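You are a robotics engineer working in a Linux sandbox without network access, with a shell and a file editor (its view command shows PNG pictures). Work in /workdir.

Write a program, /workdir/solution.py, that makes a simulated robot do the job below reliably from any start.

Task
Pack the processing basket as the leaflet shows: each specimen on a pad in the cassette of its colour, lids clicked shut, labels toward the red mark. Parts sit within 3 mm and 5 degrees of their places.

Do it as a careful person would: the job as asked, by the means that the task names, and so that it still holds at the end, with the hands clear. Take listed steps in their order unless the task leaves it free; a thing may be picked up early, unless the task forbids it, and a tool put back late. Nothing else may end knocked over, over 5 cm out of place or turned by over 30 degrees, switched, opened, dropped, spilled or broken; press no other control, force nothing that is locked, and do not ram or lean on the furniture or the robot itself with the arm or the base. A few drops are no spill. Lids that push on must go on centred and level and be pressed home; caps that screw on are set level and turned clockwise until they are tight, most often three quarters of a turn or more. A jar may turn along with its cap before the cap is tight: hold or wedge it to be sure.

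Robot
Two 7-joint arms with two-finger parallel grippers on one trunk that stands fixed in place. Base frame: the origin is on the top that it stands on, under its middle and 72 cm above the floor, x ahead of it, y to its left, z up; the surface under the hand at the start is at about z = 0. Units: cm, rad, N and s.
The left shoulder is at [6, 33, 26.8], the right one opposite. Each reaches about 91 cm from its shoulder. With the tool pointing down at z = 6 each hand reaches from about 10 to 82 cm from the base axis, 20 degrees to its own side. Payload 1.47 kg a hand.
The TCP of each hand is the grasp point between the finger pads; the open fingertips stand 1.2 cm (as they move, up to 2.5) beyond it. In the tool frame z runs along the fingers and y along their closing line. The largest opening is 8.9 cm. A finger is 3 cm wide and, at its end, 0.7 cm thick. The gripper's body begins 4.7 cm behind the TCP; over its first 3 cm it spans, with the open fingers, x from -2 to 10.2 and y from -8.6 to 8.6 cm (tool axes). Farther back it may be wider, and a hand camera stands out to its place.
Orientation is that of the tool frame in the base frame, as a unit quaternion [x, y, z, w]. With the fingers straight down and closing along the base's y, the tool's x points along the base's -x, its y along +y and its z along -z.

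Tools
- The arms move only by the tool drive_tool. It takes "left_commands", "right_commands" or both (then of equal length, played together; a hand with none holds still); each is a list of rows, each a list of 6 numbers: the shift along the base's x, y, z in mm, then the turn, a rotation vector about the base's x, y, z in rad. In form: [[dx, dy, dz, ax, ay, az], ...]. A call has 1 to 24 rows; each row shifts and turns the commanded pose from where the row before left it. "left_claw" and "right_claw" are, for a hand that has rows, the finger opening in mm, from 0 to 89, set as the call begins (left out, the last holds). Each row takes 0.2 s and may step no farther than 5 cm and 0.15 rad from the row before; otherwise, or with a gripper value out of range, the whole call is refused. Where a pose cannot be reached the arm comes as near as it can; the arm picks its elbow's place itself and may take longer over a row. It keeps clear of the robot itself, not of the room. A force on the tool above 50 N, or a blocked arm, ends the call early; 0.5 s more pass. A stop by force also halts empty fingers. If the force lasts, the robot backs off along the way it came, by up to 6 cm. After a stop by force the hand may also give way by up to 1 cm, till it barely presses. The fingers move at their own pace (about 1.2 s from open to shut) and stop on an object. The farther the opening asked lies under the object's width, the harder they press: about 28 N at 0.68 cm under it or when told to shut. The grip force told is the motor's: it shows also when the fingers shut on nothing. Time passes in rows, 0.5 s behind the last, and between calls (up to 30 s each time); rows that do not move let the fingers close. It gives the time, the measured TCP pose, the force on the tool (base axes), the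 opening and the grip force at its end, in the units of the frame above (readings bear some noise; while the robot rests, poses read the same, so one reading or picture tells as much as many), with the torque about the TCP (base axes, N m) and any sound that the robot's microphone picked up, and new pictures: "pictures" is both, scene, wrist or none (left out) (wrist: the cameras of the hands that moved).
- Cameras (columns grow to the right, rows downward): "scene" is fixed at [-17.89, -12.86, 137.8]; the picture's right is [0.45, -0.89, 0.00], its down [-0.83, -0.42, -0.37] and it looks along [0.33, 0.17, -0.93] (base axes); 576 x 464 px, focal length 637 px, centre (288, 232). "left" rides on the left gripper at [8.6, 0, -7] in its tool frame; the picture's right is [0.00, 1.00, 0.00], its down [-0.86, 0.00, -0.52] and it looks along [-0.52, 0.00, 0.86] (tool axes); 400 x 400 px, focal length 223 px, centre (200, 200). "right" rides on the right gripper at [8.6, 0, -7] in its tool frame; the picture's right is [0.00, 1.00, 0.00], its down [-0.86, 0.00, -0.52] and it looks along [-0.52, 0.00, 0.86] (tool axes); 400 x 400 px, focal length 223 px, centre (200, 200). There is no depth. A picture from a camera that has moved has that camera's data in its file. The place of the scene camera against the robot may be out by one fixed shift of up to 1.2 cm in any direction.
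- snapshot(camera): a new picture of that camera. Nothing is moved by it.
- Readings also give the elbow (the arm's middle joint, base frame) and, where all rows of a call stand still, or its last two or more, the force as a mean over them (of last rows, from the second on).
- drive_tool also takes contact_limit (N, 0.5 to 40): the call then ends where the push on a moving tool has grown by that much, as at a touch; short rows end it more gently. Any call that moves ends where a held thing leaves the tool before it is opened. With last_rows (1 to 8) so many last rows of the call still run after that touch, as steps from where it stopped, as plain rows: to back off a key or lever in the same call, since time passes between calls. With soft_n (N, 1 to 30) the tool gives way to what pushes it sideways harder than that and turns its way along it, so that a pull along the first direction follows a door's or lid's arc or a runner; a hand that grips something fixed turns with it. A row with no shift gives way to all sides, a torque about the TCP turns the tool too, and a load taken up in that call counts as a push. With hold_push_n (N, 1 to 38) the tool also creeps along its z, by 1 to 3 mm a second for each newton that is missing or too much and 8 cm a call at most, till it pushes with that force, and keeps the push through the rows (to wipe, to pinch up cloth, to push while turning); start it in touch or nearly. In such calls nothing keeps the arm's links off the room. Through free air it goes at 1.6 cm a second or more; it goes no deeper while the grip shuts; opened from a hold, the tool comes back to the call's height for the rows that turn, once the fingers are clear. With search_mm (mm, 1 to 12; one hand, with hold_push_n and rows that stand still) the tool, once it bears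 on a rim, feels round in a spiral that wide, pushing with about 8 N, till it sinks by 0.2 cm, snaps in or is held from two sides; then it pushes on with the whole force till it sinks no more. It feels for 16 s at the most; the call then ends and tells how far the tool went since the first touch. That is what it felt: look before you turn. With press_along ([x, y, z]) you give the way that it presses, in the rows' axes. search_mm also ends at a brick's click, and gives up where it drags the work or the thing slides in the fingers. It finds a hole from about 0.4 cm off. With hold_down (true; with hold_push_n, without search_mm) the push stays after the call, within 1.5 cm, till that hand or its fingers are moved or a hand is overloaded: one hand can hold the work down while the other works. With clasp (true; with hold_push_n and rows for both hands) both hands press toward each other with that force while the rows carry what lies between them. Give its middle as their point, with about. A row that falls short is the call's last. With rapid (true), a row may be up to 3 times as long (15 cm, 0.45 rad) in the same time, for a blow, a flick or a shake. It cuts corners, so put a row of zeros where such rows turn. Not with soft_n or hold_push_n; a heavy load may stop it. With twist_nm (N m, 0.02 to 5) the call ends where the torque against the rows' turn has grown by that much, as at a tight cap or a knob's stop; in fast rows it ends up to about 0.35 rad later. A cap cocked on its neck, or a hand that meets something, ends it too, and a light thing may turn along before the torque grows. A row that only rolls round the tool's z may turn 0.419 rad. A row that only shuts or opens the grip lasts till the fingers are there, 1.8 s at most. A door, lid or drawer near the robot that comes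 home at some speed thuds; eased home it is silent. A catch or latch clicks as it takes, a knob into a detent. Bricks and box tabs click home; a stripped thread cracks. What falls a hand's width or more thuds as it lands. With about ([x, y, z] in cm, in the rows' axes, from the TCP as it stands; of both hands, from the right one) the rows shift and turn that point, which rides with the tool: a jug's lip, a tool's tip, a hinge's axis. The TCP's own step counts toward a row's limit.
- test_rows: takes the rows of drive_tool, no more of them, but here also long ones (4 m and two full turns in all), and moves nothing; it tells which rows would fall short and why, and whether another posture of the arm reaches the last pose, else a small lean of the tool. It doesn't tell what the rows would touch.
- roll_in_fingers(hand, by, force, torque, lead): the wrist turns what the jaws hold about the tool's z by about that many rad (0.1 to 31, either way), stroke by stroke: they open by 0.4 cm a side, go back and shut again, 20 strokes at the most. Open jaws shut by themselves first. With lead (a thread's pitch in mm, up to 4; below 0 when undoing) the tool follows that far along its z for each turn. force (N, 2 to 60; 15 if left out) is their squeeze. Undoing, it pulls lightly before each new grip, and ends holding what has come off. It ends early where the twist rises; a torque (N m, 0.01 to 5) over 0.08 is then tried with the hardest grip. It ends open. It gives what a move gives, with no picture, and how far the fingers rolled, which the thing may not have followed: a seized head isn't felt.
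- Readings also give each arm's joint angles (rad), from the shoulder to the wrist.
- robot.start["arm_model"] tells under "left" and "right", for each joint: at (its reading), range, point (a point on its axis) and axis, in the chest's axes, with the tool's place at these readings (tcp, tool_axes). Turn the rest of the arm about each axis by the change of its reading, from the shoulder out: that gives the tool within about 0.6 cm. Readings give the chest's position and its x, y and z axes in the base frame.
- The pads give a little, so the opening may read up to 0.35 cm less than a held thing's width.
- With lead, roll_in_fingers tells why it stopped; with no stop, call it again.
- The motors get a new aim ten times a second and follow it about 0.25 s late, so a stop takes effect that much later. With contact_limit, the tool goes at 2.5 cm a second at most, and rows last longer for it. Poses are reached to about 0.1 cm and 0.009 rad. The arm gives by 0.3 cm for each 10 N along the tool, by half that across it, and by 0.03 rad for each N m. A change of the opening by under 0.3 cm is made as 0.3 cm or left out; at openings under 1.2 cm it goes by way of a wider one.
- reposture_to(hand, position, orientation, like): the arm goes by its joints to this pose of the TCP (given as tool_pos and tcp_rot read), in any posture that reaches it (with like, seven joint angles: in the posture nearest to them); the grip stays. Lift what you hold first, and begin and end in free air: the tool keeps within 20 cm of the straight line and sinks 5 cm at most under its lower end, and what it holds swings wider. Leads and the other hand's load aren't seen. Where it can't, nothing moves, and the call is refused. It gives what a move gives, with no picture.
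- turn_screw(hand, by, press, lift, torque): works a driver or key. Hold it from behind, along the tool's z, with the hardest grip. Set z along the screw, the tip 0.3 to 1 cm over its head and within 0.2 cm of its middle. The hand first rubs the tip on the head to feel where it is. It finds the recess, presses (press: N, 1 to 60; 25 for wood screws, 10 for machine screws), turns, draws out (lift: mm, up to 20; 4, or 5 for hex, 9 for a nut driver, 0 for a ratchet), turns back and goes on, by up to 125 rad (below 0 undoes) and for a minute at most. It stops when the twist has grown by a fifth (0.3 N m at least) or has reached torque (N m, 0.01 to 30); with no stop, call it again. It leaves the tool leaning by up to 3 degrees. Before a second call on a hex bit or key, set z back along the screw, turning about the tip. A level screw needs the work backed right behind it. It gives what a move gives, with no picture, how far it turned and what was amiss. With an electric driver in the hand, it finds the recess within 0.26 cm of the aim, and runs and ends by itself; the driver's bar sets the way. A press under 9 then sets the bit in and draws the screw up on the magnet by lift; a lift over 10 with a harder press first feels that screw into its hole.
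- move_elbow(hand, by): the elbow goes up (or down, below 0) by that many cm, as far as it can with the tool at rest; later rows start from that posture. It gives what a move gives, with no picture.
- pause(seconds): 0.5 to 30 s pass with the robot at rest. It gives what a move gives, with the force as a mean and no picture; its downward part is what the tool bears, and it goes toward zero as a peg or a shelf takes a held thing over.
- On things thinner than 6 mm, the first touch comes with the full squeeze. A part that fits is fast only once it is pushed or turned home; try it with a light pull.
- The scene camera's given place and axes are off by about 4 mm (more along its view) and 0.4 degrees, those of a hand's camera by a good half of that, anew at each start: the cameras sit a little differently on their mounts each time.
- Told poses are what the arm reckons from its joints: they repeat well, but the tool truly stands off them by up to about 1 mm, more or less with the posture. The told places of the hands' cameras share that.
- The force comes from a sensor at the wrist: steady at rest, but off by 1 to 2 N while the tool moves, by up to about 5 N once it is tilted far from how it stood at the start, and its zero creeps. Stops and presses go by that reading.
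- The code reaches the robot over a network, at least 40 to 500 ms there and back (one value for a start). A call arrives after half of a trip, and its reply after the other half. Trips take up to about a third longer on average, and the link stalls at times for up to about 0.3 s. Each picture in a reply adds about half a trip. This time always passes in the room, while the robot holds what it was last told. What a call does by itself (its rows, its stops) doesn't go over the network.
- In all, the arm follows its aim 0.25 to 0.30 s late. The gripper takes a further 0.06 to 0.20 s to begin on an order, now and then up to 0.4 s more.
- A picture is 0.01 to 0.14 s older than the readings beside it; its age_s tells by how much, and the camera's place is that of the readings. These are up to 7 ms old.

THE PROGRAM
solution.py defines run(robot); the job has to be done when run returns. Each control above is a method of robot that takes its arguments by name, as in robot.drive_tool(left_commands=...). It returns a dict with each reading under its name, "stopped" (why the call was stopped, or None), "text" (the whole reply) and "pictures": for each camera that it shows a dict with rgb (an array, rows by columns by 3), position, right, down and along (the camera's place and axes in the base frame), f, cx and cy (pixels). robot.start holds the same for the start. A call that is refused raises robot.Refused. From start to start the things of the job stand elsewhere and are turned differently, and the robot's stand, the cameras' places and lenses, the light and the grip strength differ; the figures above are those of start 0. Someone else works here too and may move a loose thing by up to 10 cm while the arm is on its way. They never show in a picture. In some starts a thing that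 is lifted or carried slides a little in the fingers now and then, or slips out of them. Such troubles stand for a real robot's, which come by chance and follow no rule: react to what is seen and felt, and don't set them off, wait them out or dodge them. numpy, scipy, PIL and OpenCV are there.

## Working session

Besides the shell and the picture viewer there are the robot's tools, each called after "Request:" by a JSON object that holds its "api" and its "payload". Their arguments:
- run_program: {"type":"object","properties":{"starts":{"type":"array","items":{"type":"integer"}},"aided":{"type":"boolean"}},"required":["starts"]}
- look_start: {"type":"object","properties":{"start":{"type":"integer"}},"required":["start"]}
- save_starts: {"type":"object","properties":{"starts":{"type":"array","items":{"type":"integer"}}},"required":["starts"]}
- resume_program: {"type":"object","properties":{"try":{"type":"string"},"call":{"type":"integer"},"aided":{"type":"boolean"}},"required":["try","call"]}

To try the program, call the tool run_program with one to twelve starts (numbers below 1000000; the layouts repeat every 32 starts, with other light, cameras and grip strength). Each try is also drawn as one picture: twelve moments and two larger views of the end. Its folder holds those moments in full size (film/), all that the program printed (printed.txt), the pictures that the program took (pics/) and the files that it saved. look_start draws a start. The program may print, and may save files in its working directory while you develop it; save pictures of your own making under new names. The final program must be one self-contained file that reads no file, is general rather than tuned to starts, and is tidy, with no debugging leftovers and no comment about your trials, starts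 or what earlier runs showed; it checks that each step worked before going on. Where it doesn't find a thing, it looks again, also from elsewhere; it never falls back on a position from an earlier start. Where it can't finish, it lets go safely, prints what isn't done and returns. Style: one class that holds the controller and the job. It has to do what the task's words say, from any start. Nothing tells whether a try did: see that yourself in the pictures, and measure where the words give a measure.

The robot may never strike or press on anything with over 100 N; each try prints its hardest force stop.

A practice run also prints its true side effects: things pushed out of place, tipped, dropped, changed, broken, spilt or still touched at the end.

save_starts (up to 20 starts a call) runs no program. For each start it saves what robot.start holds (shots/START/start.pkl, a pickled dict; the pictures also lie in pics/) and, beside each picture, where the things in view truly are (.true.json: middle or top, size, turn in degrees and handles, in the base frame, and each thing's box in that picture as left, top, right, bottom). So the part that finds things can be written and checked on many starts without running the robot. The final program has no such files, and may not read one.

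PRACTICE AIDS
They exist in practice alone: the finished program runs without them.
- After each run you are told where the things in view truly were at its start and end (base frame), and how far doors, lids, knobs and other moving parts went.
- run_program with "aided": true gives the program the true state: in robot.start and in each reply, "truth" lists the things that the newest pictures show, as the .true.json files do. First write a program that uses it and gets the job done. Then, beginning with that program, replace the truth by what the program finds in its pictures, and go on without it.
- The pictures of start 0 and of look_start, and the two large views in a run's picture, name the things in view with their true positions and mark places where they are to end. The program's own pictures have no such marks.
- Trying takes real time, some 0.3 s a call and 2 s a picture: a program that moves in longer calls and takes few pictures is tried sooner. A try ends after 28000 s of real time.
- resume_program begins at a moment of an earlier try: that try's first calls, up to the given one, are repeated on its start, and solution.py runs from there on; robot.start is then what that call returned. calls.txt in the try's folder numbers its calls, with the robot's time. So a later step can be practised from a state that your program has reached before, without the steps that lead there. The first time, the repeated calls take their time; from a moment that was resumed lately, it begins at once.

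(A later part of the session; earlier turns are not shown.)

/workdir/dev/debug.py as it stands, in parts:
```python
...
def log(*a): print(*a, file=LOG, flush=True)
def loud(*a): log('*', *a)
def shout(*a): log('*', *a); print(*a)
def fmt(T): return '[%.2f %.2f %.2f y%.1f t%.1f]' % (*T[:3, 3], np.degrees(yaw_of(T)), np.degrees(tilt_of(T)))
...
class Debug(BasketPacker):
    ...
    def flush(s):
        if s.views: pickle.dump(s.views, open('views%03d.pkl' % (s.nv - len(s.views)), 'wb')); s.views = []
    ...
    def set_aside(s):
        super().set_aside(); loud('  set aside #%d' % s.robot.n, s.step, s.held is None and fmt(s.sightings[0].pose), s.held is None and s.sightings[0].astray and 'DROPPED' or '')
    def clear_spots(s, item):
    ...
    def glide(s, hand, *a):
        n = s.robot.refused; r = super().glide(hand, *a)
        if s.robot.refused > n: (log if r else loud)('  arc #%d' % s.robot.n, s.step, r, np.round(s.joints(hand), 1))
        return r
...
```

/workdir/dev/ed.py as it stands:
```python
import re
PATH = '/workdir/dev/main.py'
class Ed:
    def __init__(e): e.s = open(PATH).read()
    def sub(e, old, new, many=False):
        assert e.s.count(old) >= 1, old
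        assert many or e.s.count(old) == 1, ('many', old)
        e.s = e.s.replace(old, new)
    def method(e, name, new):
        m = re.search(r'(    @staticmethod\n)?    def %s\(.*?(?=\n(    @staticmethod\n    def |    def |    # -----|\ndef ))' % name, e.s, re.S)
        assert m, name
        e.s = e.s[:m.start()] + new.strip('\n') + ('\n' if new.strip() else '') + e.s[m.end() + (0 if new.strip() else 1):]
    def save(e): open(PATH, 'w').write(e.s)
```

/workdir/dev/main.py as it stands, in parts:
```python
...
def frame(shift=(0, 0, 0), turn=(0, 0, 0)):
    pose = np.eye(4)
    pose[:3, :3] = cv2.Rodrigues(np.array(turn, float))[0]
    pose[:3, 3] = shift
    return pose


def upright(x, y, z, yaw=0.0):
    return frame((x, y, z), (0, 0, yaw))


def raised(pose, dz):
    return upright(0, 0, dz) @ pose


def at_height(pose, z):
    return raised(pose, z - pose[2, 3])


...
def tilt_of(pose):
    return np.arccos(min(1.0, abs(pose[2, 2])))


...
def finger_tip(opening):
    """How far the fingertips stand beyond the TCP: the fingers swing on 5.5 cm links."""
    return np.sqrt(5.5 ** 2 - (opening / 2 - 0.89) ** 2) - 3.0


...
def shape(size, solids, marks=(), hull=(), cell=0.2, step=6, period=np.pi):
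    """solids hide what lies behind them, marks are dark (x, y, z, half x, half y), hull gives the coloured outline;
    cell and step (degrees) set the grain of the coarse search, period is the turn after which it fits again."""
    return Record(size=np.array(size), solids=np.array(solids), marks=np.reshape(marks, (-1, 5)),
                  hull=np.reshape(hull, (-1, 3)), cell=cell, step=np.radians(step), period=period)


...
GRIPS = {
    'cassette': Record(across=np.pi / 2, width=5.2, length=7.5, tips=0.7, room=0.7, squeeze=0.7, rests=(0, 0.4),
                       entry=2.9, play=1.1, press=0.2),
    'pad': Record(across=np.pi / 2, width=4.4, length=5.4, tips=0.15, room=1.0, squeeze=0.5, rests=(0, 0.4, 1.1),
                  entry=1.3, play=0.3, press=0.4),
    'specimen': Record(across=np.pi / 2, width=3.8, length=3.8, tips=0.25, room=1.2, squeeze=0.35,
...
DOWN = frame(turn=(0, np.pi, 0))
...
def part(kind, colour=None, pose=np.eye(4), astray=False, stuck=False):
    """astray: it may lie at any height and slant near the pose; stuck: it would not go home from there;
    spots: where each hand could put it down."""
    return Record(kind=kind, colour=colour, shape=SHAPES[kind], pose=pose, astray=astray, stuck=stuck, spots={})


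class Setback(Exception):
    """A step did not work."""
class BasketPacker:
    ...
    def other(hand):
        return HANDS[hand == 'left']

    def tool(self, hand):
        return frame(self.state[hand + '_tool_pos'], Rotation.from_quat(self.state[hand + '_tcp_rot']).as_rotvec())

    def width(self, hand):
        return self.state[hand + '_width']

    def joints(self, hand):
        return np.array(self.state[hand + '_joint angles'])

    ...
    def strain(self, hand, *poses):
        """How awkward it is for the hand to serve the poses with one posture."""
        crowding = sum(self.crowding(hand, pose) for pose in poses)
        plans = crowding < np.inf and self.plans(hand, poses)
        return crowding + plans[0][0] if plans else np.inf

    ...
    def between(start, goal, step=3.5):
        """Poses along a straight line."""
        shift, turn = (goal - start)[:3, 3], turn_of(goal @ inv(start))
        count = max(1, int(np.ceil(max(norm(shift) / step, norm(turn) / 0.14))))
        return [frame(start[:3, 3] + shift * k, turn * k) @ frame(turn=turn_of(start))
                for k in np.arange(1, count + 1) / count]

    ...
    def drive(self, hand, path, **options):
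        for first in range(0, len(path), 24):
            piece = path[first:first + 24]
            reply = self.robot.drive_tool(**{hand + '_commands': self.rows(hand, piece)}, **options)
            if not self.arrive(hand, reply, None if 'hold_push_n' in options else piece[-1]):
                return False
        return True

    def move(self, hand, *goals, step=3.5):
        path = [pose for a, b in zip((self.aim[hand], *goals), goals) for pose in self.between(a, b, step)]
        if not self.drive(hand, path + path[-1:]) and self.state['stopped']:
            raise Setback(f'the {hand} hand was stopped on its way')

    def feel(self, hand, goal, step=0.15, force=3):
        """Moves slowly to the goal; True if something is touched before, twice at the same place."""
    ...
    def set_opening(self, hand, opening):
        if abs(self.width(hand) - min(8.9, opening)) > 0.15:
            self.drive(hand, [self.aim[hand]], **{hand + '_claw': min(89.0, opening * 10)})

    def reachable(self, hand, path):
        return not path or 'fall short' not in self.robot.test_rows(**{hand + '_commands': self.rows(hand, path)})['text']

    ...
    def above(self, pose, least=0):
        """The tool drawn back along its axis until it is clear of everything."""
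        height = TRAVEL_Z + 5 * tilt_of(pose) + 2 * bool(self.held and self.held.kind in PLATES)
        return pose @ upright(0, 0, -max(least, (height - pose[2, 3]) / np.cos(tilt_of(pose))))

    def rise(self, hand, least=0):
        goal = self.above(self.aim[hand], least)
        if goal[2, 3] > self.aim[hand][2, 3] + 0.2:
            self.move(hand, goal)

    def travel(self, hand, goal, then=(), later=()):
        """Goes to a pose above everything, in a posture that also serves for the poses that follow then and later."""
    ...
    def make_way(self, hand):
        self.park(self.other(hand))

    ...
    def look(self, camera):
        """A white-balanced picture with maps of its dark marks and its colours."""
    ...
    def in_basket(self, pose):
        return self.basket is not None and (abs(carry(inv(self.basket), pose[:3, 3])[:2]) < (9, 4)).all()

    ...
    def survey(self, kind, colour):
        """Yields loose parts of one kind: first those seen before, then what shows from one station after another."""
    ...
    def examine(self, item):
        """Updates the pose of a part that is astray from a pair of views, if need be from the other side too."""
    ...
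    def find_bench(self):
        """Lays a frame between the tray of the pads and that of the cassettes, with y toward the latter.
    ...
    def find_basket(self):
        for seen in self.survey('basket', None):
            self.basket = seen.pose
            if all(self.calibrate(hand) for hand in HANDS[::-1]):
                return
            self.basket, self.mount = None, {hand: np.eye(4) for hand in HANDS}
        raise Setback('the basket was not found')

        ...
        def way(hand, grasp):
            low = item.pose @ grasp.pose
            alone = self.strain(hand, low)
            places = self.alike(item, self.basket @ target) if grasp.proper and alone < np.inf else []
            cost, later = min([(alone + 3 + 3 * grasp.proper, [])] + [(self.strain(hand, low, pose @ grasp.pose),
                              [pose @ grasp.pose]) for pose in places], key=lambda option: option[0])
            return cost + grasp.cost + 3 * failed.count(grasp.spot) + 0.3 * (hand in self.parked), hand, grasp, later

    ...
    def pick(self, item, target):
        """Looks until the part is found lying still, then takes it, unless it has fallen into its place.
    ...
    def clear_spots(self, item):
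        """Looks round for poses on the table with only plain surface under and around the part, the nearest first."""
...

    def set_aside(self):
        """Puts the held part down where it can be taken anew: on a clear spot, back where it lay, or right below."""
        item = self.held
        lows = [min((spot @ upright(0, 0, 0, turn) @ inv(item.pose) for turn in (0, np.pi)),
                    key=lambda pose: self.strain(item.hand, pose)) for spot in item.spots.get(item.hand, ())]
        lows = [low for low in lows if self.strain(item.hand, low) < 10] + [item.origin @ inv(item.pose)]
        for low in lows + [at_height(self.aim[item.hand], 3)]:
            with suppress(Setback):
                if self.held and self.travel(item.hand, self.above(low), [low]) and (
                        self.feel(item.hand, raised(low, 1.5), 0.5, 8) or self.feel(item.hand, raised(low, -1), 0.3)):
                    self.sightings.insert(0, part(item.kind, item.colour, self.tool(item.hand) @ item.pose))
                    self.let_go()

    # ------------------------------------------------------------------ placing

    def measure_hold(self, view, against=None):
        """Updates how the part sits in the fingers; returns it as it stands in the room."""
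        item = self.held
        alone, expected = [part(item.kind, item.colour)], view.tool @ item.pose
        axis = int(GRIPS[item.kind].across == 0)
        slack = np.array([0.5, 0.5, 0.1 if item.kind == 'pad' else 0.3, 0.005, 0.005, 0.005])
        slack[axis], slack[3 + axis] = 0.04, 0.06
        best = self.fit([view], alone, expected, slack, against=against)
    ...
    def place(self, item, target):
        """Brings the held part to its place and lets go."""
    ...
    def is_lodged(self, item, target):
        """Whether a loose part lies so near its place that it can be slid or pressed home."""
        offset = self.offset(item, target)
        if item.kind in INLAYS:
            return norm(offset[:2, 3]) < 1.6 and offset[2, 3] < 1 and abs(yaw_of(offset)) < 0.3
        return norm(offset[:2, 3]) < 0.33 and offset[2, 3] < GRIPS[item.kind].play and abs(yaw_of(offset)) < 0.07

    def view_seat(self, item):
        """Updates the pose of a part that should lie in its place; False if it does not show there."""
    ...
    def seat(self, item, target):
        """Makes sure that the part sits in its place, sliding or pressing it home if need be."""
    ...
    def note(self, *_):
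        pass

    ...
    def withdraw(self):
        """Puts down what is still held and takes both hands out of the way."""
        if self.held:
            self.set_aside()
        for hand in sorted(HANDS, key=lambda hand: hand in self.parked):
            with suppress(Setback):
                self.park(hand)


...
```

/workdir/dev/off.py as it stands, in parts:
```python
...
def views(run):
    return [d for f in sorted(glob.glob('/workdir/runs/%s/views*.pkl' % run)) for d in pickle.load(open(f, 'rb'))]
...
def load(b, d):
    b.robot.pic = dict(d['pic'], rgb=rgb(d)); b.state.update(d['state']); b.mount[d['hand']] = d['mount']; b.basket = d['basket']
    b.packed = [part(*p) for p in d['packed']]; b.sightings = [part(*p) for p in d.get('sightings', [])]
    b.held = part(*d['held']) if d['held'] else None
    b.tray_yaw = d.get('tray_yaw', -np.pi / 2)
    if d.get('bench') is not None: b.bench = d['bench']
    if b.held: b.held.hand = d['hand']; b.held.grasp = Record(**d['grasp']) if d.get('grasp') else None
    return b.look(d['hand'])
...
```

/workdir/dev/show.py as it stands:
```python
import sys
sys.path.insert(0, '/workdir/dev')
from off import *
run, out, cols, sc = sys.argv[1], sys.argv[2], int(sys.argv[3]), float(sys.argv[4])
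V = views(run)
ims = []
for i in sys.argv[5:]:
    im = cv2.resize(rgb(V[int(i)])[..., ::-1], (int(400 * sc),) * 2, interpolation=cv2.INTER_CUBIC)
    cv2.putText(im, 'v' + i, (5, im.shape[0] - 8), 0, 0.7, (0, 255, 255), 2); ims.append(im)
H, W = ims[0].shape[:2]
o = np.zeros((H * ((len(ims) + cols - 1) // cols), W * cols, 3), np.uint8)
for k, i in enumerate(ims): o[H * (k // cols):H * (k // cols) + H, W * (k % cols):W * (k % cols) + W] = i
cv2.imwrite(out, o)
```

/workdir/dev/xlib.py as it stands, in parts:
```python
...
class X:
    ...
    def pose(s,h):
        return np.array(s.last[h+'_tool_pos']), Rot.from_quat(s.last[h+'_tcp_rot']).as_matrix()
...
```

View /tmp/a.png

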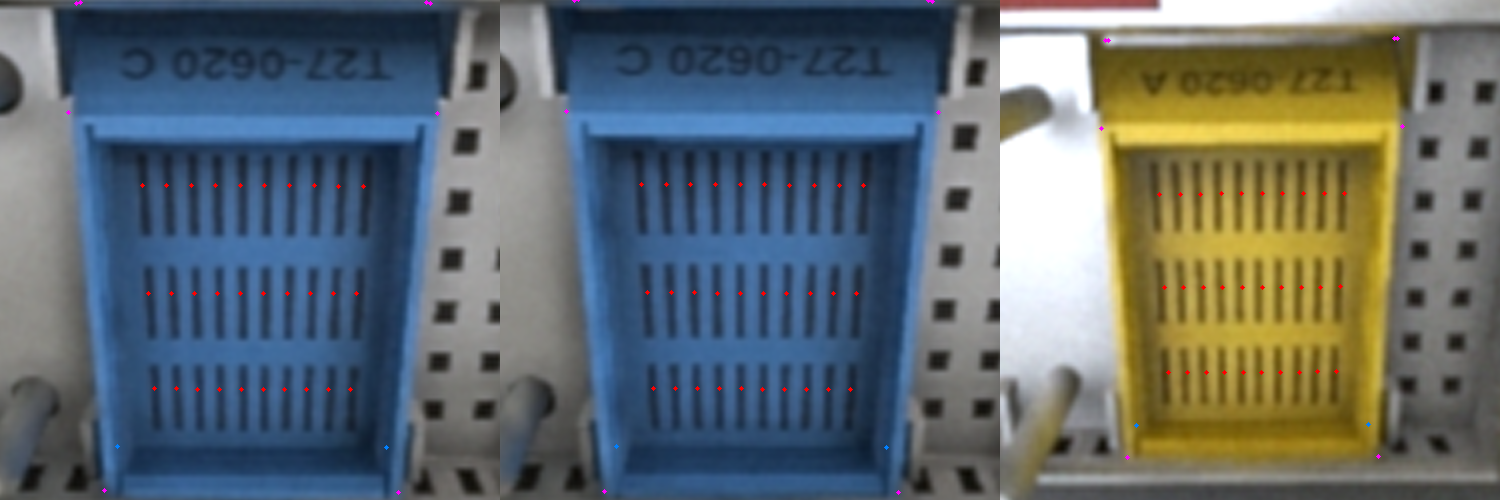

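```bash
cd /workdir; cat > /tmp/e.py <<'E'
import sys; sys.path.insert(0,'/workdir/dev')
from ed import Ed
e=Ed()
e.method('lies_flat', '''
    @staticmethod
    def lies_flat(item):
        return tilt_of(item.pose) < 0.07 and item.pose[2, 3] < 1.5
''')
e.sub('''        if self.in_basket(item.pose):
            self.sightings.insert(0, part(item.kind, item.colour, item.pose, astray=True))
        return False
''','''        return False
''')
e.method('check_hold', '''
    def check_hold(self, hand):
        item = self.held
        if item and item.hand == hand and self.width(hand) < item.grasp.width - GRIPS[item.kind].squeeze + 0.12:
            self.held, item.pose, item.astray = None, self.tool(hand) @ item.pose, True
            self.drive(hand, self.between(self.aim[hand], raised(self.aim[hand], 1), 0.2))
            raise Setback(f'the {item.kind} left the fingers')
''')
e.method('let_go', '''
    def let_go(self):
        item, self.held = self.held, None
        item.pose = self.tool(item.hand) @ item.pose
        item.astray = not self.lies_flat(item)
        self.set_opening(item.hand, item.grasp.width + 0.7)
        self.move(item.hand, self.aim[item.hand] @ upright(0, 0, -2), step=0.7)
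''')
e.sub('''                    self.sightings.insert(0, part(item.kind, item.colour, self.tool(item.hand) @ item.pose))
                    self.let_go()
''','''                    self.let_go()
''')
e.sub('''                self.held, self.clicked = item, False
''','''                self.held, self.clicked, item.stuck = item, False, False
''')
e.sub('''            if not ((self.view_seat(item) or self.examine(item)) and self.is_lodged(item, target)):
''','''            if not any(locate(item) and self.is_lodged(item, target) for locate in (self.view_seat, self.examine)):
''')
e.sub('''        self.sightings.insert(0, part(item.kind, item.colour, item.pose, astray=True, stuck=True))
''','''        item.stuck = True
''')
e.sub("else (0.3, 0.3, 0.3, 0.05, 0.05, 0.05)","else (0.3, 0.3, 0.2, 0.03, 0.03, 0.05)")
e.method('install', '''
    def install(self, kind, colour, target):
        """Fetches a part and puts it at the target, a pose in the basket's frame.
        A part that was put down or dropped on the way is the first to be tried again."""
        problem = Setback(f'no {kind} was found that could be taken')
        for item in islice(self.survey(kind, colour), 12):
            try:
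                if self.pick(item, target):
                    if self.held and item.grasp.proper:
                        self.place(item, target)
                    if not self.held:
                        return self.seat(item, target)
                elif not self.in_basket(item.pose):
                    continue
            except Setback as setback:
                problem, item.astray = setback, True
                self.note(setback)
            if self.held:
                self.set_aside()
            if self.held:
                break
            item.spots = {}
            self.sightings.insert(0, item)
        raise problem
''')
e.sub('''def part(kind, colour=None, pose=np.eye(4), astray=False, stuck=False):''','''def part(kind, colour=None, pose=np.eye(4)):''')
e.sub("astray=astray, stuck=stuck, spots={})","astray=False, stuck=False, spots={})")
e.save()
E
python3 /tmp/e.py; python3 dev/lint.py; sed -n '/SETBACK #113/,$p' runs/019_start2/log.txt | cut -c1-200 | head -20;  sed -n '/^== 3:pad/,/SETBACK #113/p' runs/019_start2/log.txt | cut -c1-200 | head -12
```

```text
never called __init__
unknown attrs set()
unused top []
long lines [777, 792, 1097, 1191] lines 1310
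* SETBACK #113 v25 3:pad the place of the pad is out of reach
*   set aside #113 3:pad False 
*   set aside #113 3:pad False 
* calls 114 refused 5 views 25 real 362
== 3:pad teal #85 t=147.5 real=259
  v22 detect pad teal 30 ['[23.69 -35.02 1.10 y-81.1 t0.0]', '[21.55 -11.06 1.10 y-81.1 t0.0]', '[22.30 -19.03 1.10 y-87.1 t0.0]', '[23.05 -27.02 1.10 y-81.1 t0.0]']
  #93 drive right t 166.2 [39.78, -19.05, 27.97] F [-0.2, 0.2, -0.2] w 5.39 0.0 q [ 0.4 -0.4 -0.   2.3  0.   1.3 -0. ]   
  hover #100 3:pad right (0, 0) cost 0.0 [23.69 -35.02 13.00 y-171.1 t0.0] [ 0.2 -0.3 -0.2  2.7  3.  -0.8  3. ] 28s
  v23 inspect 3:pad True [23.93 -34.96 1.10 y-84.5 t0.0] err [-0.07 -0.06  0.  ] yaw 0.5 tilt 0 (44/44)
  v24 both [23.91 -34.93 1.07 y-84.5 t0.1] err [-0.09 -0.03 -0.03] yaw 0.5 tilt 0 (84/88)
  #107 drive right t 193.4 [23.84, -34.95, 3.64] F [0.2, 0.0, 0.4] w 4.37 18.0 q [ 0.6 -0.  -0.6  2.7  3.1 -0.4  3. ]   
  #109 REFUSED reposture_to it found no way there; nothing moved right [22.6 13.7 13. ] [ 1.1  0.7  0.2  1.3  3.  -1.1  0.1] from [ 0.2 -0.3 -0.2  2.7  3.  -0.8  3.1]
  #110 test right hand would fall short: row 5, 6 (row 5: joint 1 at its end (1 is at the shoulder); short by 7.1 cm and 0.489 rad; another posture of the arm rea
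*   arc #110 3:pad False [ 0.2 -0.3 -0.2  2.7  3.  -0.8  3.1]
  #110 REFUSED reposture_to it found no way there; nothing moved right [21.8 11.3 13. ] [ 1.1  0.6  0.2  1.5  3.  -1.1  0.1] from [ 0.2 -0.3 -0.2  2.7  3.  -0.8  3.1]
  #111 test right hand would fall short: row 5, 6 (row 5: joint 1 at its end (1 is at the shoulder); short by 5.3 cm and 0.367 rad; another posture of the arm rea
```

```bash
cd /workdir; cat > /tmp/e.py <<'E'
import sys; sys.path.insert(0,'/workdir/dev')
from ed import Ed
e=Ed()
e.method('set_aside', '''
    def set_aside(self):
        """Puts the held part down where it can be taken anew: on a clear spot, back where it lay, or right below."""
        item, hand = self.held, self.held.hand
        lows = [min((spot @ upright(0, 0, 0, turn) @ inv(item.pose) for turn in (0, np.pi)),
                    key=lambda pose: self.strain(hand, pose)) for spot in item.spots.get(hand, ())]
        lows = [low for low in lows if self.strain(hand, low) < 10] + [item.origin @ inv(item.pose)]
        while self.held:
            with suppress(Setback):
                low = lows.pop(0) if (chosen := bool(lows)) else at_height(self.aim[hand], 3)
                if not chosen or self.travel(hand, self.above(low), [low]):
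                    if not self.feel(hand, raised(low, 1.5), 0.5, 8):
                        self.feel(hand, raised(low, -1), 0.3)
                    self.let_go()
''')
e.sub('''            if self.held:
                break
''','')
e.sub('''        """Puts down what is still held and takes both hands out of the way."""
        if self.held:
            self.set_aside()
''','''        """Takes both hands out of the way."""
''')
e.save()
s=open('/workdir/dev/debug.py').read()
s=s.replace("""        super().set_aside(); loud('  set aside #%d' % s.robot.n, s.step, s.held is None and fmt(s.sightings[0].pose), s.held is None and s.sightings[0].astray and 'DROPPED' or '')""","""        item = s.held; super().set_aside(); loud('  set aside #%d' % s.robot.n, s.step, fmt(item.pose), item.astray and 'ASTRAY' or '')""")
s=s.replace("""        if s.robot.refused > n: (log if r else loud)('  arc #%d' % s.robot.n, s.step, r, np.round(s.joints(hand), 1))""","""        if s.robot.refused > n and s.step: loud('  refused #%d' % s.robot.n, s.step, bool(s.held))""")
open('/workdir/dev/debug.py','w').write(s)
E
python3 /tmp/e.py; python3 dev/lint.py; cat dev/main.py dev/debug.py > solution.py
```

```text
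never called __init__
unknown attrs set()
unused top []
long lines [777, 792, 1099, 1193] lines 1308
```

Request:
{"api": "run_program", "payload": {"starts": [2,4,17,12], "aided": true}}

```text
start 2: the program ran to its end; ended at 1027 s after 644 calls; force stops 0; side effects: none; picture: runs/020_start2/film.png
truly, at the start (base frame, cm): processing basket middle [24.7, 7.0, 3.9], turned -20.0 degrees; upper tier middle [40.1, 32.6, 1.7], turned -86.0 degrees; large cassette middle [28.7, 46.3, 1.3], turned -86.0 degrees; biopsy pad middle [21.7, -11.1, 1.3], turned -85.0 degrees; inked specimen middle [31.0, -26.2, 1.3], turned -85.0 degrees; large cassette middle [19.8, 26.2, 1.3], turned -86.0 degrees; biopsy pad middle [22.4, -19.0, 1.3], turned -85.0 degrees; inked specimen middle [29.5, -10.3, 1.3], turned -85.0 degrees; large cassette middle [18.5, 45.1, 1.3], turned -86.0 degrees; biopsy pad middle [23.2, -27.0, 1.3], turned -85.0 degrees; inked specimen middle [31.7, -34.2, 1.3], turned -85.0 degrees; large cassette middle [19.2, 35.6, 1.3], turned -86.0 degrees; biopsy pad middle [24.0, -34.9, 1.3], turned -85.0 degrees; inked specimen middle [30.2, -18.3, 1.3], turned -85.0 degrees; basket cover middle [29.9, 31.9, 1.8], turned -86.0 degrees; cassette lid middle [37.7, -9.5, 1.4], turned -85.0 degrees
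truly, at the end (base frame, cm): processing basket middle [24.7, 7.0, 3.9], turned -20.0 degrees; upper tier middle [24.7, 7.1, 5.2], turned 160.0 degrees; basket cover middle [24.6, 7.0, 7.9], turned 161.0 degrees; cassette tray middle [29.4, 36.4, 0.5], turned -86.0 degrees; towel middle [19.7, -66.6, 0.1], its own corners [[-1.8, -52.2, 0.1], [0.0, -82.3, 0.2], [40.3, -80.3, 0.1], [38.4, -50.3, 0.1]], 100% lying open; specimen tray middle [31.1, -22.2, 0.6], turned -85.0 degrees
The basket is packed.
worst true: [('15:specimen', [-0.2, 0.03, 0.08, 0.0, 0.0]), ('14:specimen', [-0.15, -0.07, 0.08, 0.0, 0.0])]
calls 643 refused 1 views 112 real 2150

start 4: the program ran to its end; ended at 1215 s after 734 calls; force stops 0; side effects: none; picture: runs/020_start4/film.png
truly, at the start (base frame, cm): processing basket middle [19.1, -3.0, 3.9], turned 71.0 degrees; upper tier middle [44.7, 24.1, 1.7], turned -92.0 degrees; large cassette middle [34.7, 38.8, 1.3], turned -92.0 degrees; biopsy pad middle [21.4, -20.5, 1.3], turned -92.0 degrees; inked specimen middle [28.6, -36.8, 1.3], turned -92.0 degrees; large cassette middle [23.9, 19.6, 1.3], turned -92.0 degrees; biopsy pad middle [21.1, -28.5, 1.3], turned -92.0 degrees; inked specimen middle [29.2, -20.8, 1.3], turned -92.0 degrees; large cassette middle [24.4, 38.6, 1.3], turned -92.0 degrees; biopsy pad middle [20.8, -36.5, 1.3], turned -92.0 degrees; inked specimen middle [28.2, -44.8, 1.3], turned -92.0 degrees; large cassette middle [24.9, 32.0, 1.3], turned -91.0 degrees; biopsy pad middle [20.5, -44.5, 1.3], turned -92.0 degrees; inked specimen middle [28.9, -28.8, 1.3], turned -92.0 degrees; basket cover middle [34.5, 24.3, 1.8], turned -92.0 degrees; cassette lid middle [37.5, -21.1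, 1.4], turned -92.0 degrees
truly, at the end (base frame, cm): processing basket middle [19.1, -3.1, 3.9], turned 71.0 degrees; upper tier middle [19.1, -3.0, 5.2], turned -108.0 degrees; basket cover middle [19.1, -3.1, 7.9], turned -109.0 degrees; specimen tray middle [29.2, -32.8, 0.6], turned -92.0 degrees; cassette tray middle [34.5, 28.8, 0.5], turned -92.0 degrees
The basket is packed.
['4:pad left the fingers', '4:pad left the fingers', '7:lid left the fingers']
worst true: [('4:pad', [0.0, 0.02, 0.03, 0.0, 180.0]), ('8:lid', [0.1, 0.06, 0.1, 1.0, 0.0])]
calls 734 refused 0 views 127 real 2606

start 17: the program ran to its end; ended at 1084 s after 705 calls; force stops 0; side effects: none; picture: runs/020_start17/film.png
truly, at the start (base frame, cm): processing basket middle [24.7, 3.5, 3.9], turned -171.0 degrees; upper tier middle [41.6, 27.0, 1.7], turned -91.0 degrees; large cassette middle [36.5, 41.9, 1.3], turned 92.0 degrees; biopsy pad middle [19.4, -14.7, 1.3], turned -91.0 degrees; inked specimen middle [27.0, -30.8, 1.3], turned -91.0 degrees; large cassette middle [20.9, 22.3, 1.3], turned -91.0 degrees; biopsy pad middle [19.3, -22.7, 1.3], turned -91.0 degrees; inked specimen middle [27.2, -14.8, 1.3], turned -91.0 degrees; large cassette middle [21.1, 41.3, 1.3], turned -91.0 degrees; biopsy pad middle [19.2, -30.7, 1.3], turned -91.0 degrees; inked specimen middle [26.9, -38.8, 1.3], turned -91.0 degrees; large cassette middle [21.0, 31.8, 1.3], turned -91.0 degrees; biopsy pad middle [19.1, -38.7, 1.3], turned -91.0 degrees; inked specimen middle [27.1, -22.8, 1.3], turned -91.0 degrees; basket cover middle [31.3, 27.2, 1.8], turned -91.0 degrees; cassette lid middle [35.5, -14.9, 1.4], turned -91.0 degrees
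truly, at the end (base frame, cm): processing basket middle [24.7, 3.5, 3.9], turned -171.0 degrees; upper tier middle [24.8, 3.4, 5.2], turned 9.0 degrees; basket cover middle [24.7, 3.5, 7.9], turned 9.0 degrees; cassette tray middle [31.3, 31.7, 0.5], turned -91.0 degrees; specimen tray middle [27.6, -26.8, 0.6], turned -91.0 degrees; towel middle [13.1, -70.1, 0.1], its own corners [[-7.2, -54.0, 0.1], [-7.8, -84.2, 0.2], [32.5, -85.5, 0.1], [33.1, -55.4, 0.1]], 100% lying open
The basket is packed.
worst true: [('12:pad', [-0.12, 0.22, 0.03, 0.0, 0.0]), ('3:pad', [0.08, 0.19, 0.03, -1.0, 0.0])]
calls 702 refused 3 views 117 real 2361

start 12: the program ran to its end; ended at 1289 s after 767 calls; force stops 0; side effects: none; picture: runs/020_start12/film.png
truly, at the start (base frame, cm): processing basket middle [23.8, -5.5, 3.9], turned 8.0 degrees; upper tier middle [45.3, 16.9, 1.7], turned -91.0 degrees; large cassette middle [40.4, 33.5, 1.3], turned 89.0 degrees; biopsy pad middle [23.7, -26.9, 1.3], turned -91.0 degrees; inked specimen middle [31.1, -43.0, 1.3], turned -91.0 degrees; large cassette middle [24.5, 12.3, 1.3], turned -91.0 degrees; biopsy pad middle [23.5, -34.8, 1.3], turned -91.0 degrees; inked specimen middle [31.5, -27.0, 1.3], turned -91.0 degrees; large cassette middle [30.3, 33.6, 1.3], turned 86.0 degrees; biopsy pad middle [23.3, -42.8, 1.3], turned -91.0 degrees; inked specimen middle [30.9, -51.0, 1.3], turned -91.0 degrees; large cassette middle [24.7, 21.8, 1.3], turned -91.0 degrees; biopsy pad middle [23.1, -50.8, 1.3], turned -91.0 degrees; inked specimen middle [31.3, -35.0, 1.3], turned -91.0 degrees; basket cover middle [35.0, 17.1, 1.8], turned -91.0 degrees; cassette lid middle [39.8, -27.2, 1.4], turned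 -91.0 degrees
truly, at the end (base frame, cm): processing basket middle [23.8, -5.5, 3.9], turned 8.0 degrees; upper tier middle [23.9, -5.5, 5.2], turned 8.0 degrees; basket cover middle [23.8, -5.5, 7.9], turned 8.0 degrees; specimen tray middle [31.7, -39.0, 0.6], turned -91.0 degrees; cassette tray middle [35.0, 21.6, 0.5], turned -91.0 degrees
The basket is packed.
['3:pad left the fingers', '3:pad left the fingers', '7:lid left the fingers', '16:lid left the fingers']
worst true: [('3:pad', [0.04, -0.08, 0.03, -0.0, 180.0]), ('17:lid', [0.13, -0.03, 0.2, -0.0, 0.0])]
calls 767 refused 0 views 146 real 2682
```

```bash
cd /workdir; for s in 2 4 17 12; do echo "--- $s"; grep "^\*\|REFUSED\|left the tool" runs/020_start$s/log.txt | sed 's/ q \[[^]]*\]//' | cut -c1-190 | head -36; done
```

```text
--- 2
  #373 REFUSED reposture_to it found no way there; nothing moved left [19.8 35.6 13. ] [-0.8 -0.6  0.4  2.8 -2.9 -0.9  2.6] from [-1.4 -0.3  1.   2.5 -2.8 -0.8  2.6]
*   refused #373 11:cassette False
* calls 643 refused 1 views 112 real 2150
--- 4
  #135 repos right t 237.7 [15.51, 2.59, 13.05] F [-0.3, 0.2, -0.2] w 3.92 0.1  stopped (right hand): the held thing left the tool 
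* SETBACK #136 v30 4:pad the pad left the fingers
*   v31 examine 4:pad [15.51 2.59 10.52 y-111.0 t0.3] -> [11.24 6.96 0.00 y-167.2 t0.0] err [-0.06  0.06  0.  ] yaw -0.2 tilt 180 32s
  #155 drive right t 279.2 [11.25, 6.93, 10.96] F [-0.3, 0.3, -0.4] w 3.92 0.1  stopped in row 3 (right hand): the held thing left the tool 
* SETBACK #156 v34 4:pad the pad left the fingers
*   v35 examine 4:pad [11.26 6.92 8.44 y-167.3 t0.4] -> [10.89 6.71 0.00 y-14.3 t0.0] err [-0.01  0.01  0.  ] yaw -0.3 tilt 180 7s
  #264 repos right t 452.1 [23.24, -7.66, 13.09] F [-0.1, -0.1, -0.1] w 4.52 0.0  stopped (right hand): the held thing left the tool 
* SETBACK #265 v56 7:lid the lid left the fingers
*   v57 examine 7:lid [23.31 -7.55 10.51 y147.2 t0.2] -> [25.55 -6.32 0.48 y-19.3 t13.9] err [-0.08 -0.04 -0.03] yaw -0.3 tilt 14 12s
*   v58 spots 7:lid 8 ['[35.30 -5.71 0.00 y-92.3 t0.0]'] 11s
*   hover #274 7:lid right (1, 0) cost 5.1 [27.06 -6.80 13.21 y-19.3 t2.4] [ 0.9 -0.3 -0.   2.6  0.   0.8 -2. ] 22s
*   set aside #290 7:lid [35.36 -5.62 -0.03 y-92.2 t0.1] 
*   lower 9:tier True 35 [ 0.07 -0.07  0.15]
* calls 734 refused 0 views 127 real 2606
--- 17
  #135 REFUSED reposture_to it found no way there; nothing moved right [ 19.2 -30.6  13. ] [-0.4 -0.6  0.4  2.8 -2.9 -0.9  2.9] from [-1.2 -0.4  1.1  2.5 -2.6 -0.9  2.7]
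*   refused #135 4:pad False
  #135 REFUSED reposture_to it found no way there; nothing moved right [ 19.2 -30.6  13. ] [-0.4 -0.6  0.4  2.8 -2.9 -0.9  2.9] from [-1.2 -0.4  1.1  2.5 -2.6 -0.9  2.7]
*   refused #135 4:pad False
*   v29 spots 4:pad 8 ['[39.57 -5.77 0.00 y-90.5 t0.0]'] 15s
  #146 REFUSED reposture_to it found no way there; nothing moved right [ 20.8 -30.7  14. ] [-0.9 -0.4  0.8  2.6 -2.8 -1.   2.8] from [-1.2 -0.5  1.1  2.5 -2.6 -0.9  2.6]
*   refused #146 4:pad False
*   hover #157 4:pad right (0, 0) cost 3.6 [20.81 -30.68 14.00 y178.5 t11.5] [ 1.1 -0.4 -0.8  2.6  2.9 -1.  -2.6] 72s
*   set aside #178 4:pad [39.61 -5.84 0.06 y-90.4 t0.2] 
*   slide #267 6:specimen [0.22 -0.01 0.00 y-0.0 t0.0] [ 0.15 -0.01 -0.02  0.    0.  ]
*   lower 18:cover True 16 [-0.07  0.03 -0.02]
* calls 702 refused 3 views 117 real 2361
--- 12
  #101 repos right t 177.5 [30.76, -25.12, 13.08] F [-0.1, 0.5, -0.3] w 3.72 0.1 thud stopped (right hand): the held thing left the tool 
* SETBACK #102 v26 3:pad the pad left the fingers
*   v27 examine 3:pad [30.73 -25.14 10.57 y79.7 t0.6] -> [32.28 -21.45 0.51 y-98.5 t16.5] err [-0.02  0.01 -0.1 ] yaw 0.5 tilt 166 10s
*   v28 spots 3:pad 8 ['[38.03 -14.73 0.00 y-46.4 t0.0]'] 12s
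*   hover #111 3:pad right (1, 0) cost 5.2 [32.43 -19.27 13.44 y-98.5 t5.1] [ 0.5 -0.4  0.   2.7 -0.1  0.9 -0.9] 20s
  #123 drive right t 214.6 [38.86, -15.62, 11.99] F [0.1, 0.1, 0.3] w 4.84 0.1 thud stopped in row 5 (right hand): the held thing left the tool 
*   set aside #124 3:pad [39.30 -16.08 9.46 y-46.3 t0.1] ASTRAY
*   v32 examine 3:pad [39.30 -16.08 9.46 y-46.3 t0.1] -> [39.52 -16.80 0.00 y-69.5 t0.0]  7s
*   close_on failed #139 3:pad (45/88)
*   v36 examine 3:pad [39.52 -16.80 0.00 y-69.5 t0.0] -> [47.18 -12.43 0.00 y-63.3 t0.0] err [0.08 0.07 0.  ] yaw -0.3 tilt 180 11s
  #155 repos right t 264.1 [29.11, -8.74, 14.49] F [0.0, 0.7, -0.5] w 3.92 0.1 thud stopped (right hand): the held thing left the tool 
* SETBACK #156 v39 3:pad the pad left the fingers
*   v40 examine 3:pad [29.12 -8.78 12.08 y-18.1 t0.6] -> [36.65 -8.52 0.59 y-25.9 t19.7] err [ 0.02  0.05 -0.13] yaw 0.1 tilt 161 10s
*   v41 spots 3:pad 8 ['[38.39 -17.00 0.00 y-91.4 t0.0]'] 9s
*   hover #165 3:pad right (1, 0) cost 5.5 [38.02 -9.07 13.05 y-25.9 t0.6] [ 0.8 -0.1 -0.1  2.4 -0.   0.8 -2. ] 18s
*   set aside #180 3:pad [38.55 -16.89 0.43 y-91.1 t0.2] ASTRAY
*   v45 examine 3:pad [38.55 -16.89 0.43 y-91.1 t0.2] -> [38.76 -17.09 -0.08 y-91.1 t4.1] err [-0.03 -0.01 -0.08] yaw -0.1 tilt 180 13s
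*   v46 spots 3:pad 8 ['[40.67 -9.70 0.00 y-91.4 t0.0]'] 9s
*   hover #191 3:pad right (0, 1) cost 4.3 [37.45 -17.93 13.36 y-1.2 t4.1] [ 0.4 -0.3 -0.   2.6  0.1  0.8 -2.8] 21s
*   set aside #206 3:pad [40.68 -9.73 -0.01 y-91.2 t0.0] 
  #341 repos right t 580.0 [35.33, -23.02, 13.38] F [-0.1, 0.2, -0.3] w 4.48 0.0  stopped (right hand): the held thing left the tool 
* SETBACK #342 v74 7:lid the lid left the fingers
*   v75 examine 7:lid [35.35 -23.06 10.91 y41.9 t0.6] -> [35.81 -20.41 0.56 y-173.4 t10.3] err [-4.09  6.24 -0.55] yaw -80.4 tilt 0 13s
*   v76 spots 7:lid 8 ['[41.21 -11.65 0.00 y-91.3 t0.0]'] 9s
*   v120 hold 14:specimen [0.18 -0.01 0.30 y0.2 t7.4] err [-0.03  0.17 -0.35] yaw -0.3 tilt 0 (18/21)
*   v126 hold 15:specimen [0.18 0.00 -0.20 y0.1 t7.4] err [ 0.07 -0.07  0.24] yaw -0.2 tilt 0 (17/20)
*   slide #654 15:specimen [0.06 0.16 0.00 y0.0 t0.0] [0.14 0.07 0.08 0.   0.  ]
  #682 drive right t 1147.9 [19.58, -5.55, 13.85] F [0.8, 0.5, -0.3] w 4.0 0.1  stopped in row 3 (right hand): the held thing left the tool 
* SETBACK #683 v132 16:lid the lid left the fingers
*   v133 examine 16:lid [19.60 -5.50 11.33 y-172.1 t0.2] -> [19.67 -5.55 5.82 y-170.0 t0.0] err [-20.23  21.05   4.72] yaw -77.0 tilt 0 11s
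* calls 767 refused 0 views 146 real 2682
```

```bash
cd /workdir; python3 dev/show.py 017_start17 /tmp/a.png 2 2 31 32 33 34
```

```text
(no output)
```

View /tmp/a.png

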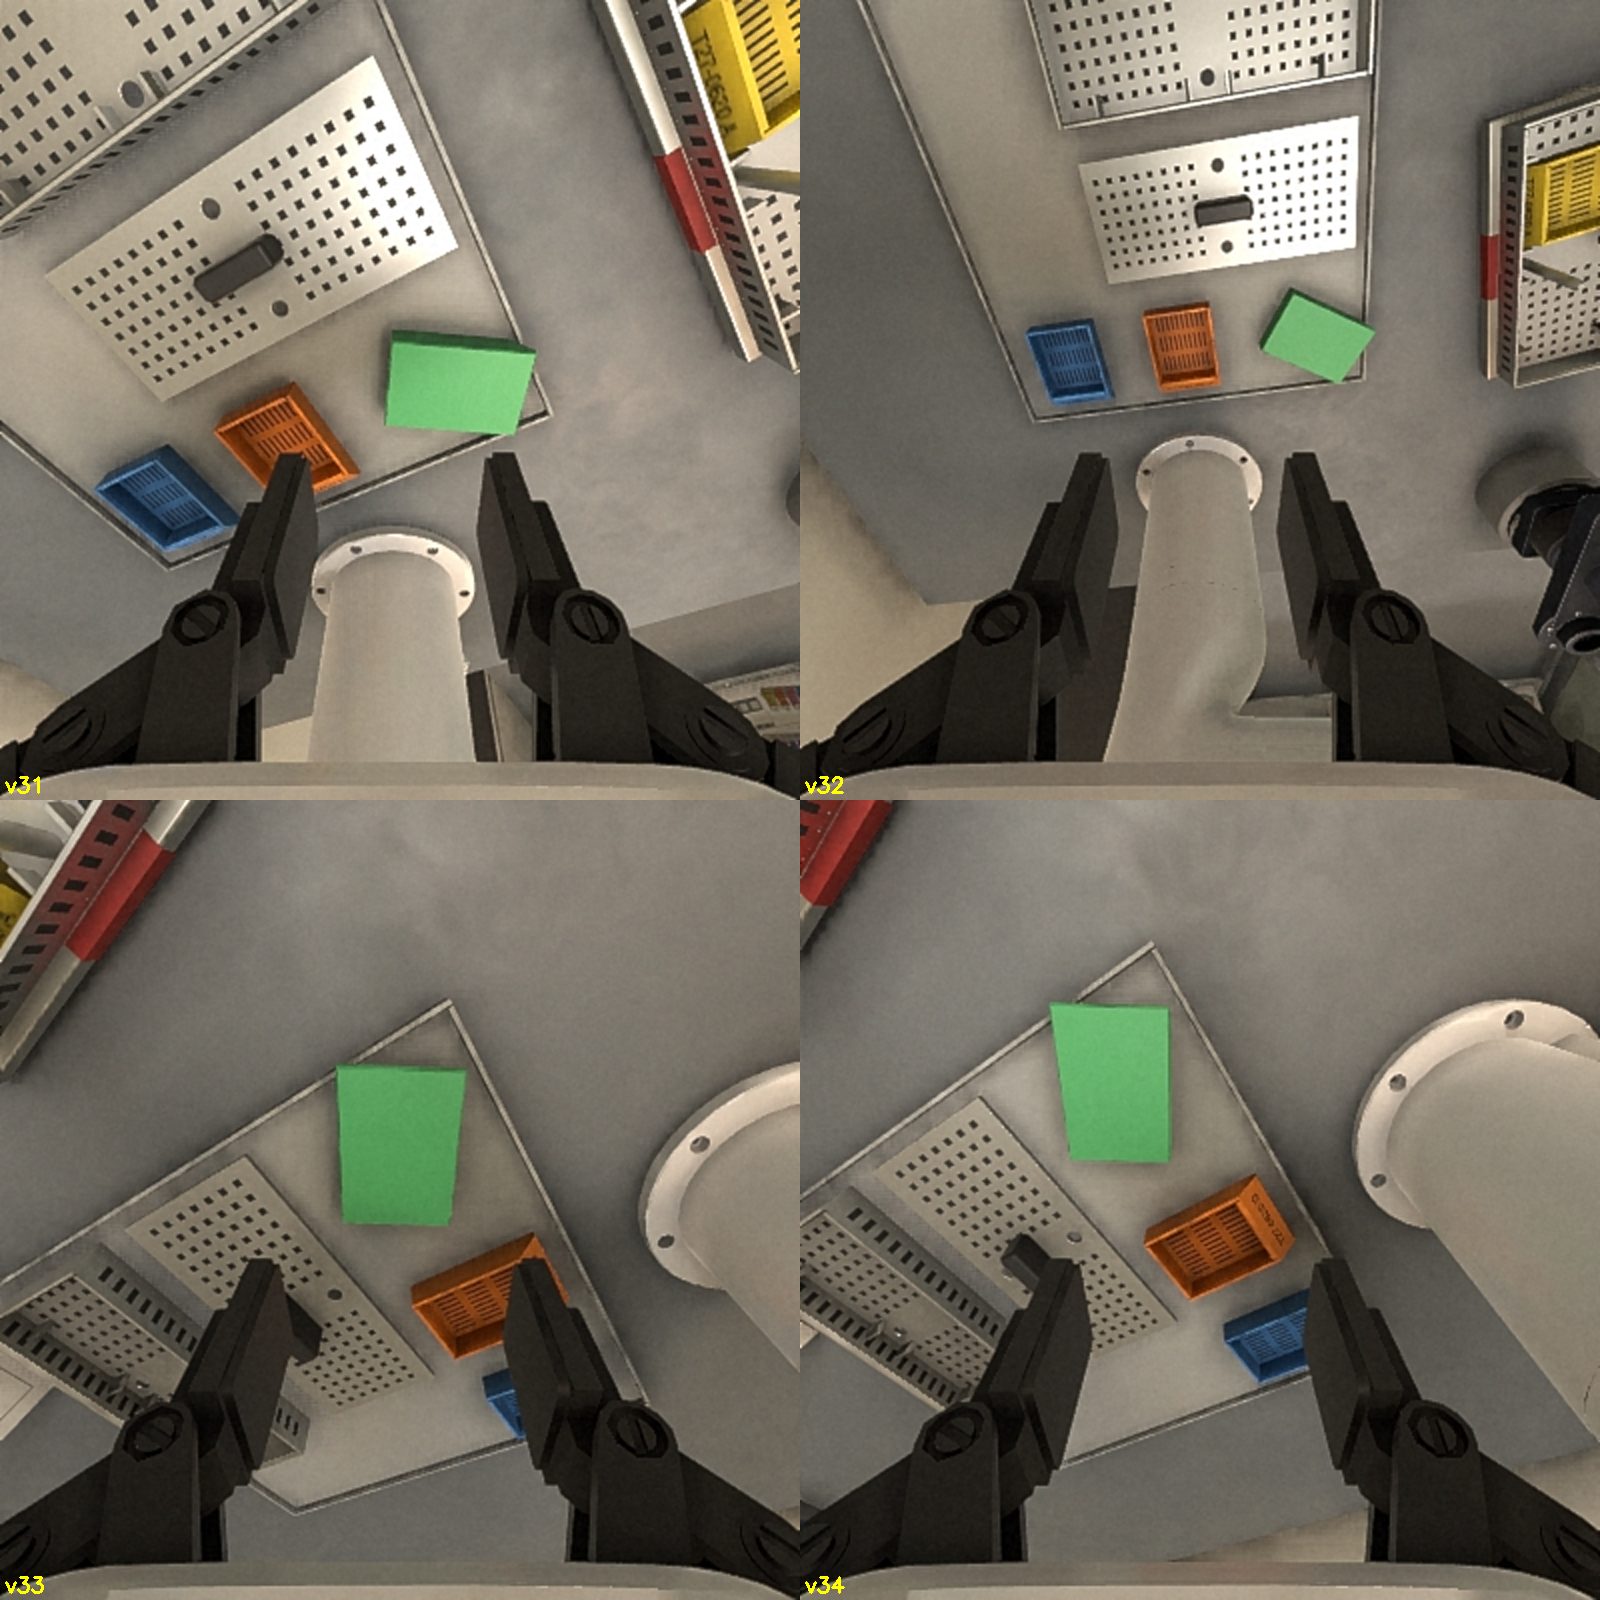

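```bash
cd /workdir; cp dev/main.py dev/main_v6.py; cat > /tmp/e.py <<'E'
import sys; sys.path.insert(0,'/workdir/dev')
from ed import Ed
e=Ed()
e.sub('''    # ------------------------------------------------------------------ placing
''','''    def turn_over(self):
        """Rights the held part: the hands turn toward each other, and the other one takes it by its free sides."""
        item, righted = self.held, part(self.held.kind, self.held.colour, upright(40, -5, 26))
        righted.hand, righted.origin = self.other(item.hand), item.origin
        side, grip = (1 if righted.hand == 'left' else -1), GRIPS[item.kind]

        def stages(yaw, hold, *steps):
            return [righted.pose @ frame((0, side * shift, 0), (side * quarters * np.pi / 2, 0, 0))
                    @ upright(0, 0, 0, yaw) @ hold for shift, quarters in steps]

        def start(hand, options):
            for option, path in sorted(options, key=lambda option: self.strain(hand, option[1][0])):
                if self.travel(hand, path[0]) and self.reachable(hand, path[1:]):
                    self.move(hand, path[1])
                    if not self.feel(hand, path[2], 0.5, 8):
                        return option, path
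                    self.move(hand, *path[1::-1])
            raise Setback(f'the {item.kind} cannot be turned over')

        self.make_way(righted.hand)
        righted.spots[righted.hand] = self.clear_spots(righted)
        self.make_way(item.hand)
        yaw, offer = start(item.hand, [(yaw, stages(yaw, inv(item.pose), (-25, 0), (-8, 1), (0, 1)))
                                       for yaw in np.arange(4) * np.pi / 2])
        width = grip.width + grip.length - item.grasp.width
        flip = frame((0, 0, item.shape.size[2]), (0, np.pi, 0))
        holds = [upright(0, 0, finger_tip(width) - 0.1, grip.across + (turn + item.grasp.spot[0]) * np.pi / 2) @ DOWN
                 for turn in (1, -1)]
        self.set_opening(righted.hand, width + 1.2)
        hold, reach = start(righted.hand, [(hold, stages(yaw, flip @ hold, (25, 2), (8, 1), (0, 1))) for hold in holds])
        self.set_opening(righted.hand, width - grip.squeeze)
        self.let_go()
        self.move(item.hand, *offer[1::-1])
        self.move(righted.hand, *reach[1::-1])
        self.held, righted.pose, righted.grasp = righted, inv(hold), Record(width=width)
        self.make_way(righted.hand)

    # ------------------------------------------------------------------ placing
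''')
e.save()
E
python3 /tmp/e.py; grep -n "^== 7:lid" -A8 runs/020_start2/log.txt | cut -c1-150
cat > dev/exp1.py <<'E'

def restore(d, run, call):
    import glob
    V = [x for f in sorted(glob.glob('/workdir/runs/%s/views*.pkl' % run)) for x in pickle.load(open(f, 'rb'))]
E
python3 - <<'E'
import sys; sys.path.insert(0,'/workdir/dev')
from off import *
V=views('020_start2')
for i,d in enumerate(V[:50]):
    if i>38: print(i,d['hand'],d['call'],len(d['packed']),d['held'] and d['held'][0])
E
```

```text
116:== 7:lid None #222 t=360.3 real=709
117-  v45 detect lid None 30 ['[37.58 -9.56 1.10 y-84.5 t0.0]', '[38.35 -17.52 1.10 y-84.5 t0.0]', '[39.11 -25.49 1.10 y-84.5 t0.0]', '[39.87 -33.45 1
118-  #225 drive right t 367.4 [39.72, -19.01, 28.02] F [0.2, 0.6, 0.0] w 6.2 0.0 q [ 0.4 -0.4 -0.   2.3 -0.   1.3  0. ]   
119-  hover #227 7:lid right (0, 0) cost 0.0 [37.58 -9.56 13.00 y5.5 t0.0] [ 0.7 -0.1 -0.   2.5 -0.   0.8 -2.6] 11s
120-  v46 inspect 7:lid True [37.62 -9.54 1.10 y-84.5 t0.0] err [-0.08 -0.04  0.  ] yaw 0.5 tilt 0 (60/60)
121-  v47 both [37.64 -9.52 1.06 y-84.5 t0.3] err [-0.07 -0.02 -0.04] yaw 0.5 tilt 0 (120/120)
122-  #234 drive right t 382.0 [37.68, -9.53, 3.59] F [0.2, 0.4, 0.3] w 5.21 16.8 q [ 0.7  0.1 -0.   2.5 -0.   0.5 -2.6]   
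123-  v48 hold 7:lid [0.03 -0.05 0.05 y0.1 t0.4] err [-0.13 -0.05 -0.06] yaw 0.4 tilt 0 (60/60)
124-  v48 basket True [24.51 6.94 0.01 y-19.4 t0.0] err [-0.18 -0.06 -0.04] yaw 0.6 tilt 0 (41/41)
39 right 196 6 None
40 right 200 6 None
41 right 202 6 None
42 right 210 6 specimen
43 right 213 6 specimen
44 right 222 6 None
45 right 224 7 None
46 right 228 7 None
47 right 230 7 None
48 right 239 7 lid
49 right 242 7 lid
```

```bash
cd /workdir; cat > dev/exp1.py <<'E'

def run(robot):
    d = Debug(robot)
    try:
        d.find_bench(); d.find_basket()
        for kind, colour in (('lid', None), ('cassette', 'yellow'), ('specimen', 'green')):
            d.step = kind; d.target = upright(-4.1, 0, 3); log('==', kind, d.robot.n)
            item = next(d.survey(kind, colour))
            try:
                assert d.pick(item, d.target)
                d.turn_over()
                item = d.held
                d.look(item.hand)
                d.set_aside()
                d.rise(item.hand); d.look(item.hand)
                d.examine(item)
            except Setback as e:
                d.note(e)
                if d.held: d.set_aside()
        d.withdraw()
    except Exception: shout(traceback.format_exc()[-700:])
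    d.flush()
E
cat dev/main.py dev/debug.py dev/exp1.py > solution.py
```

```text
(no output)
```

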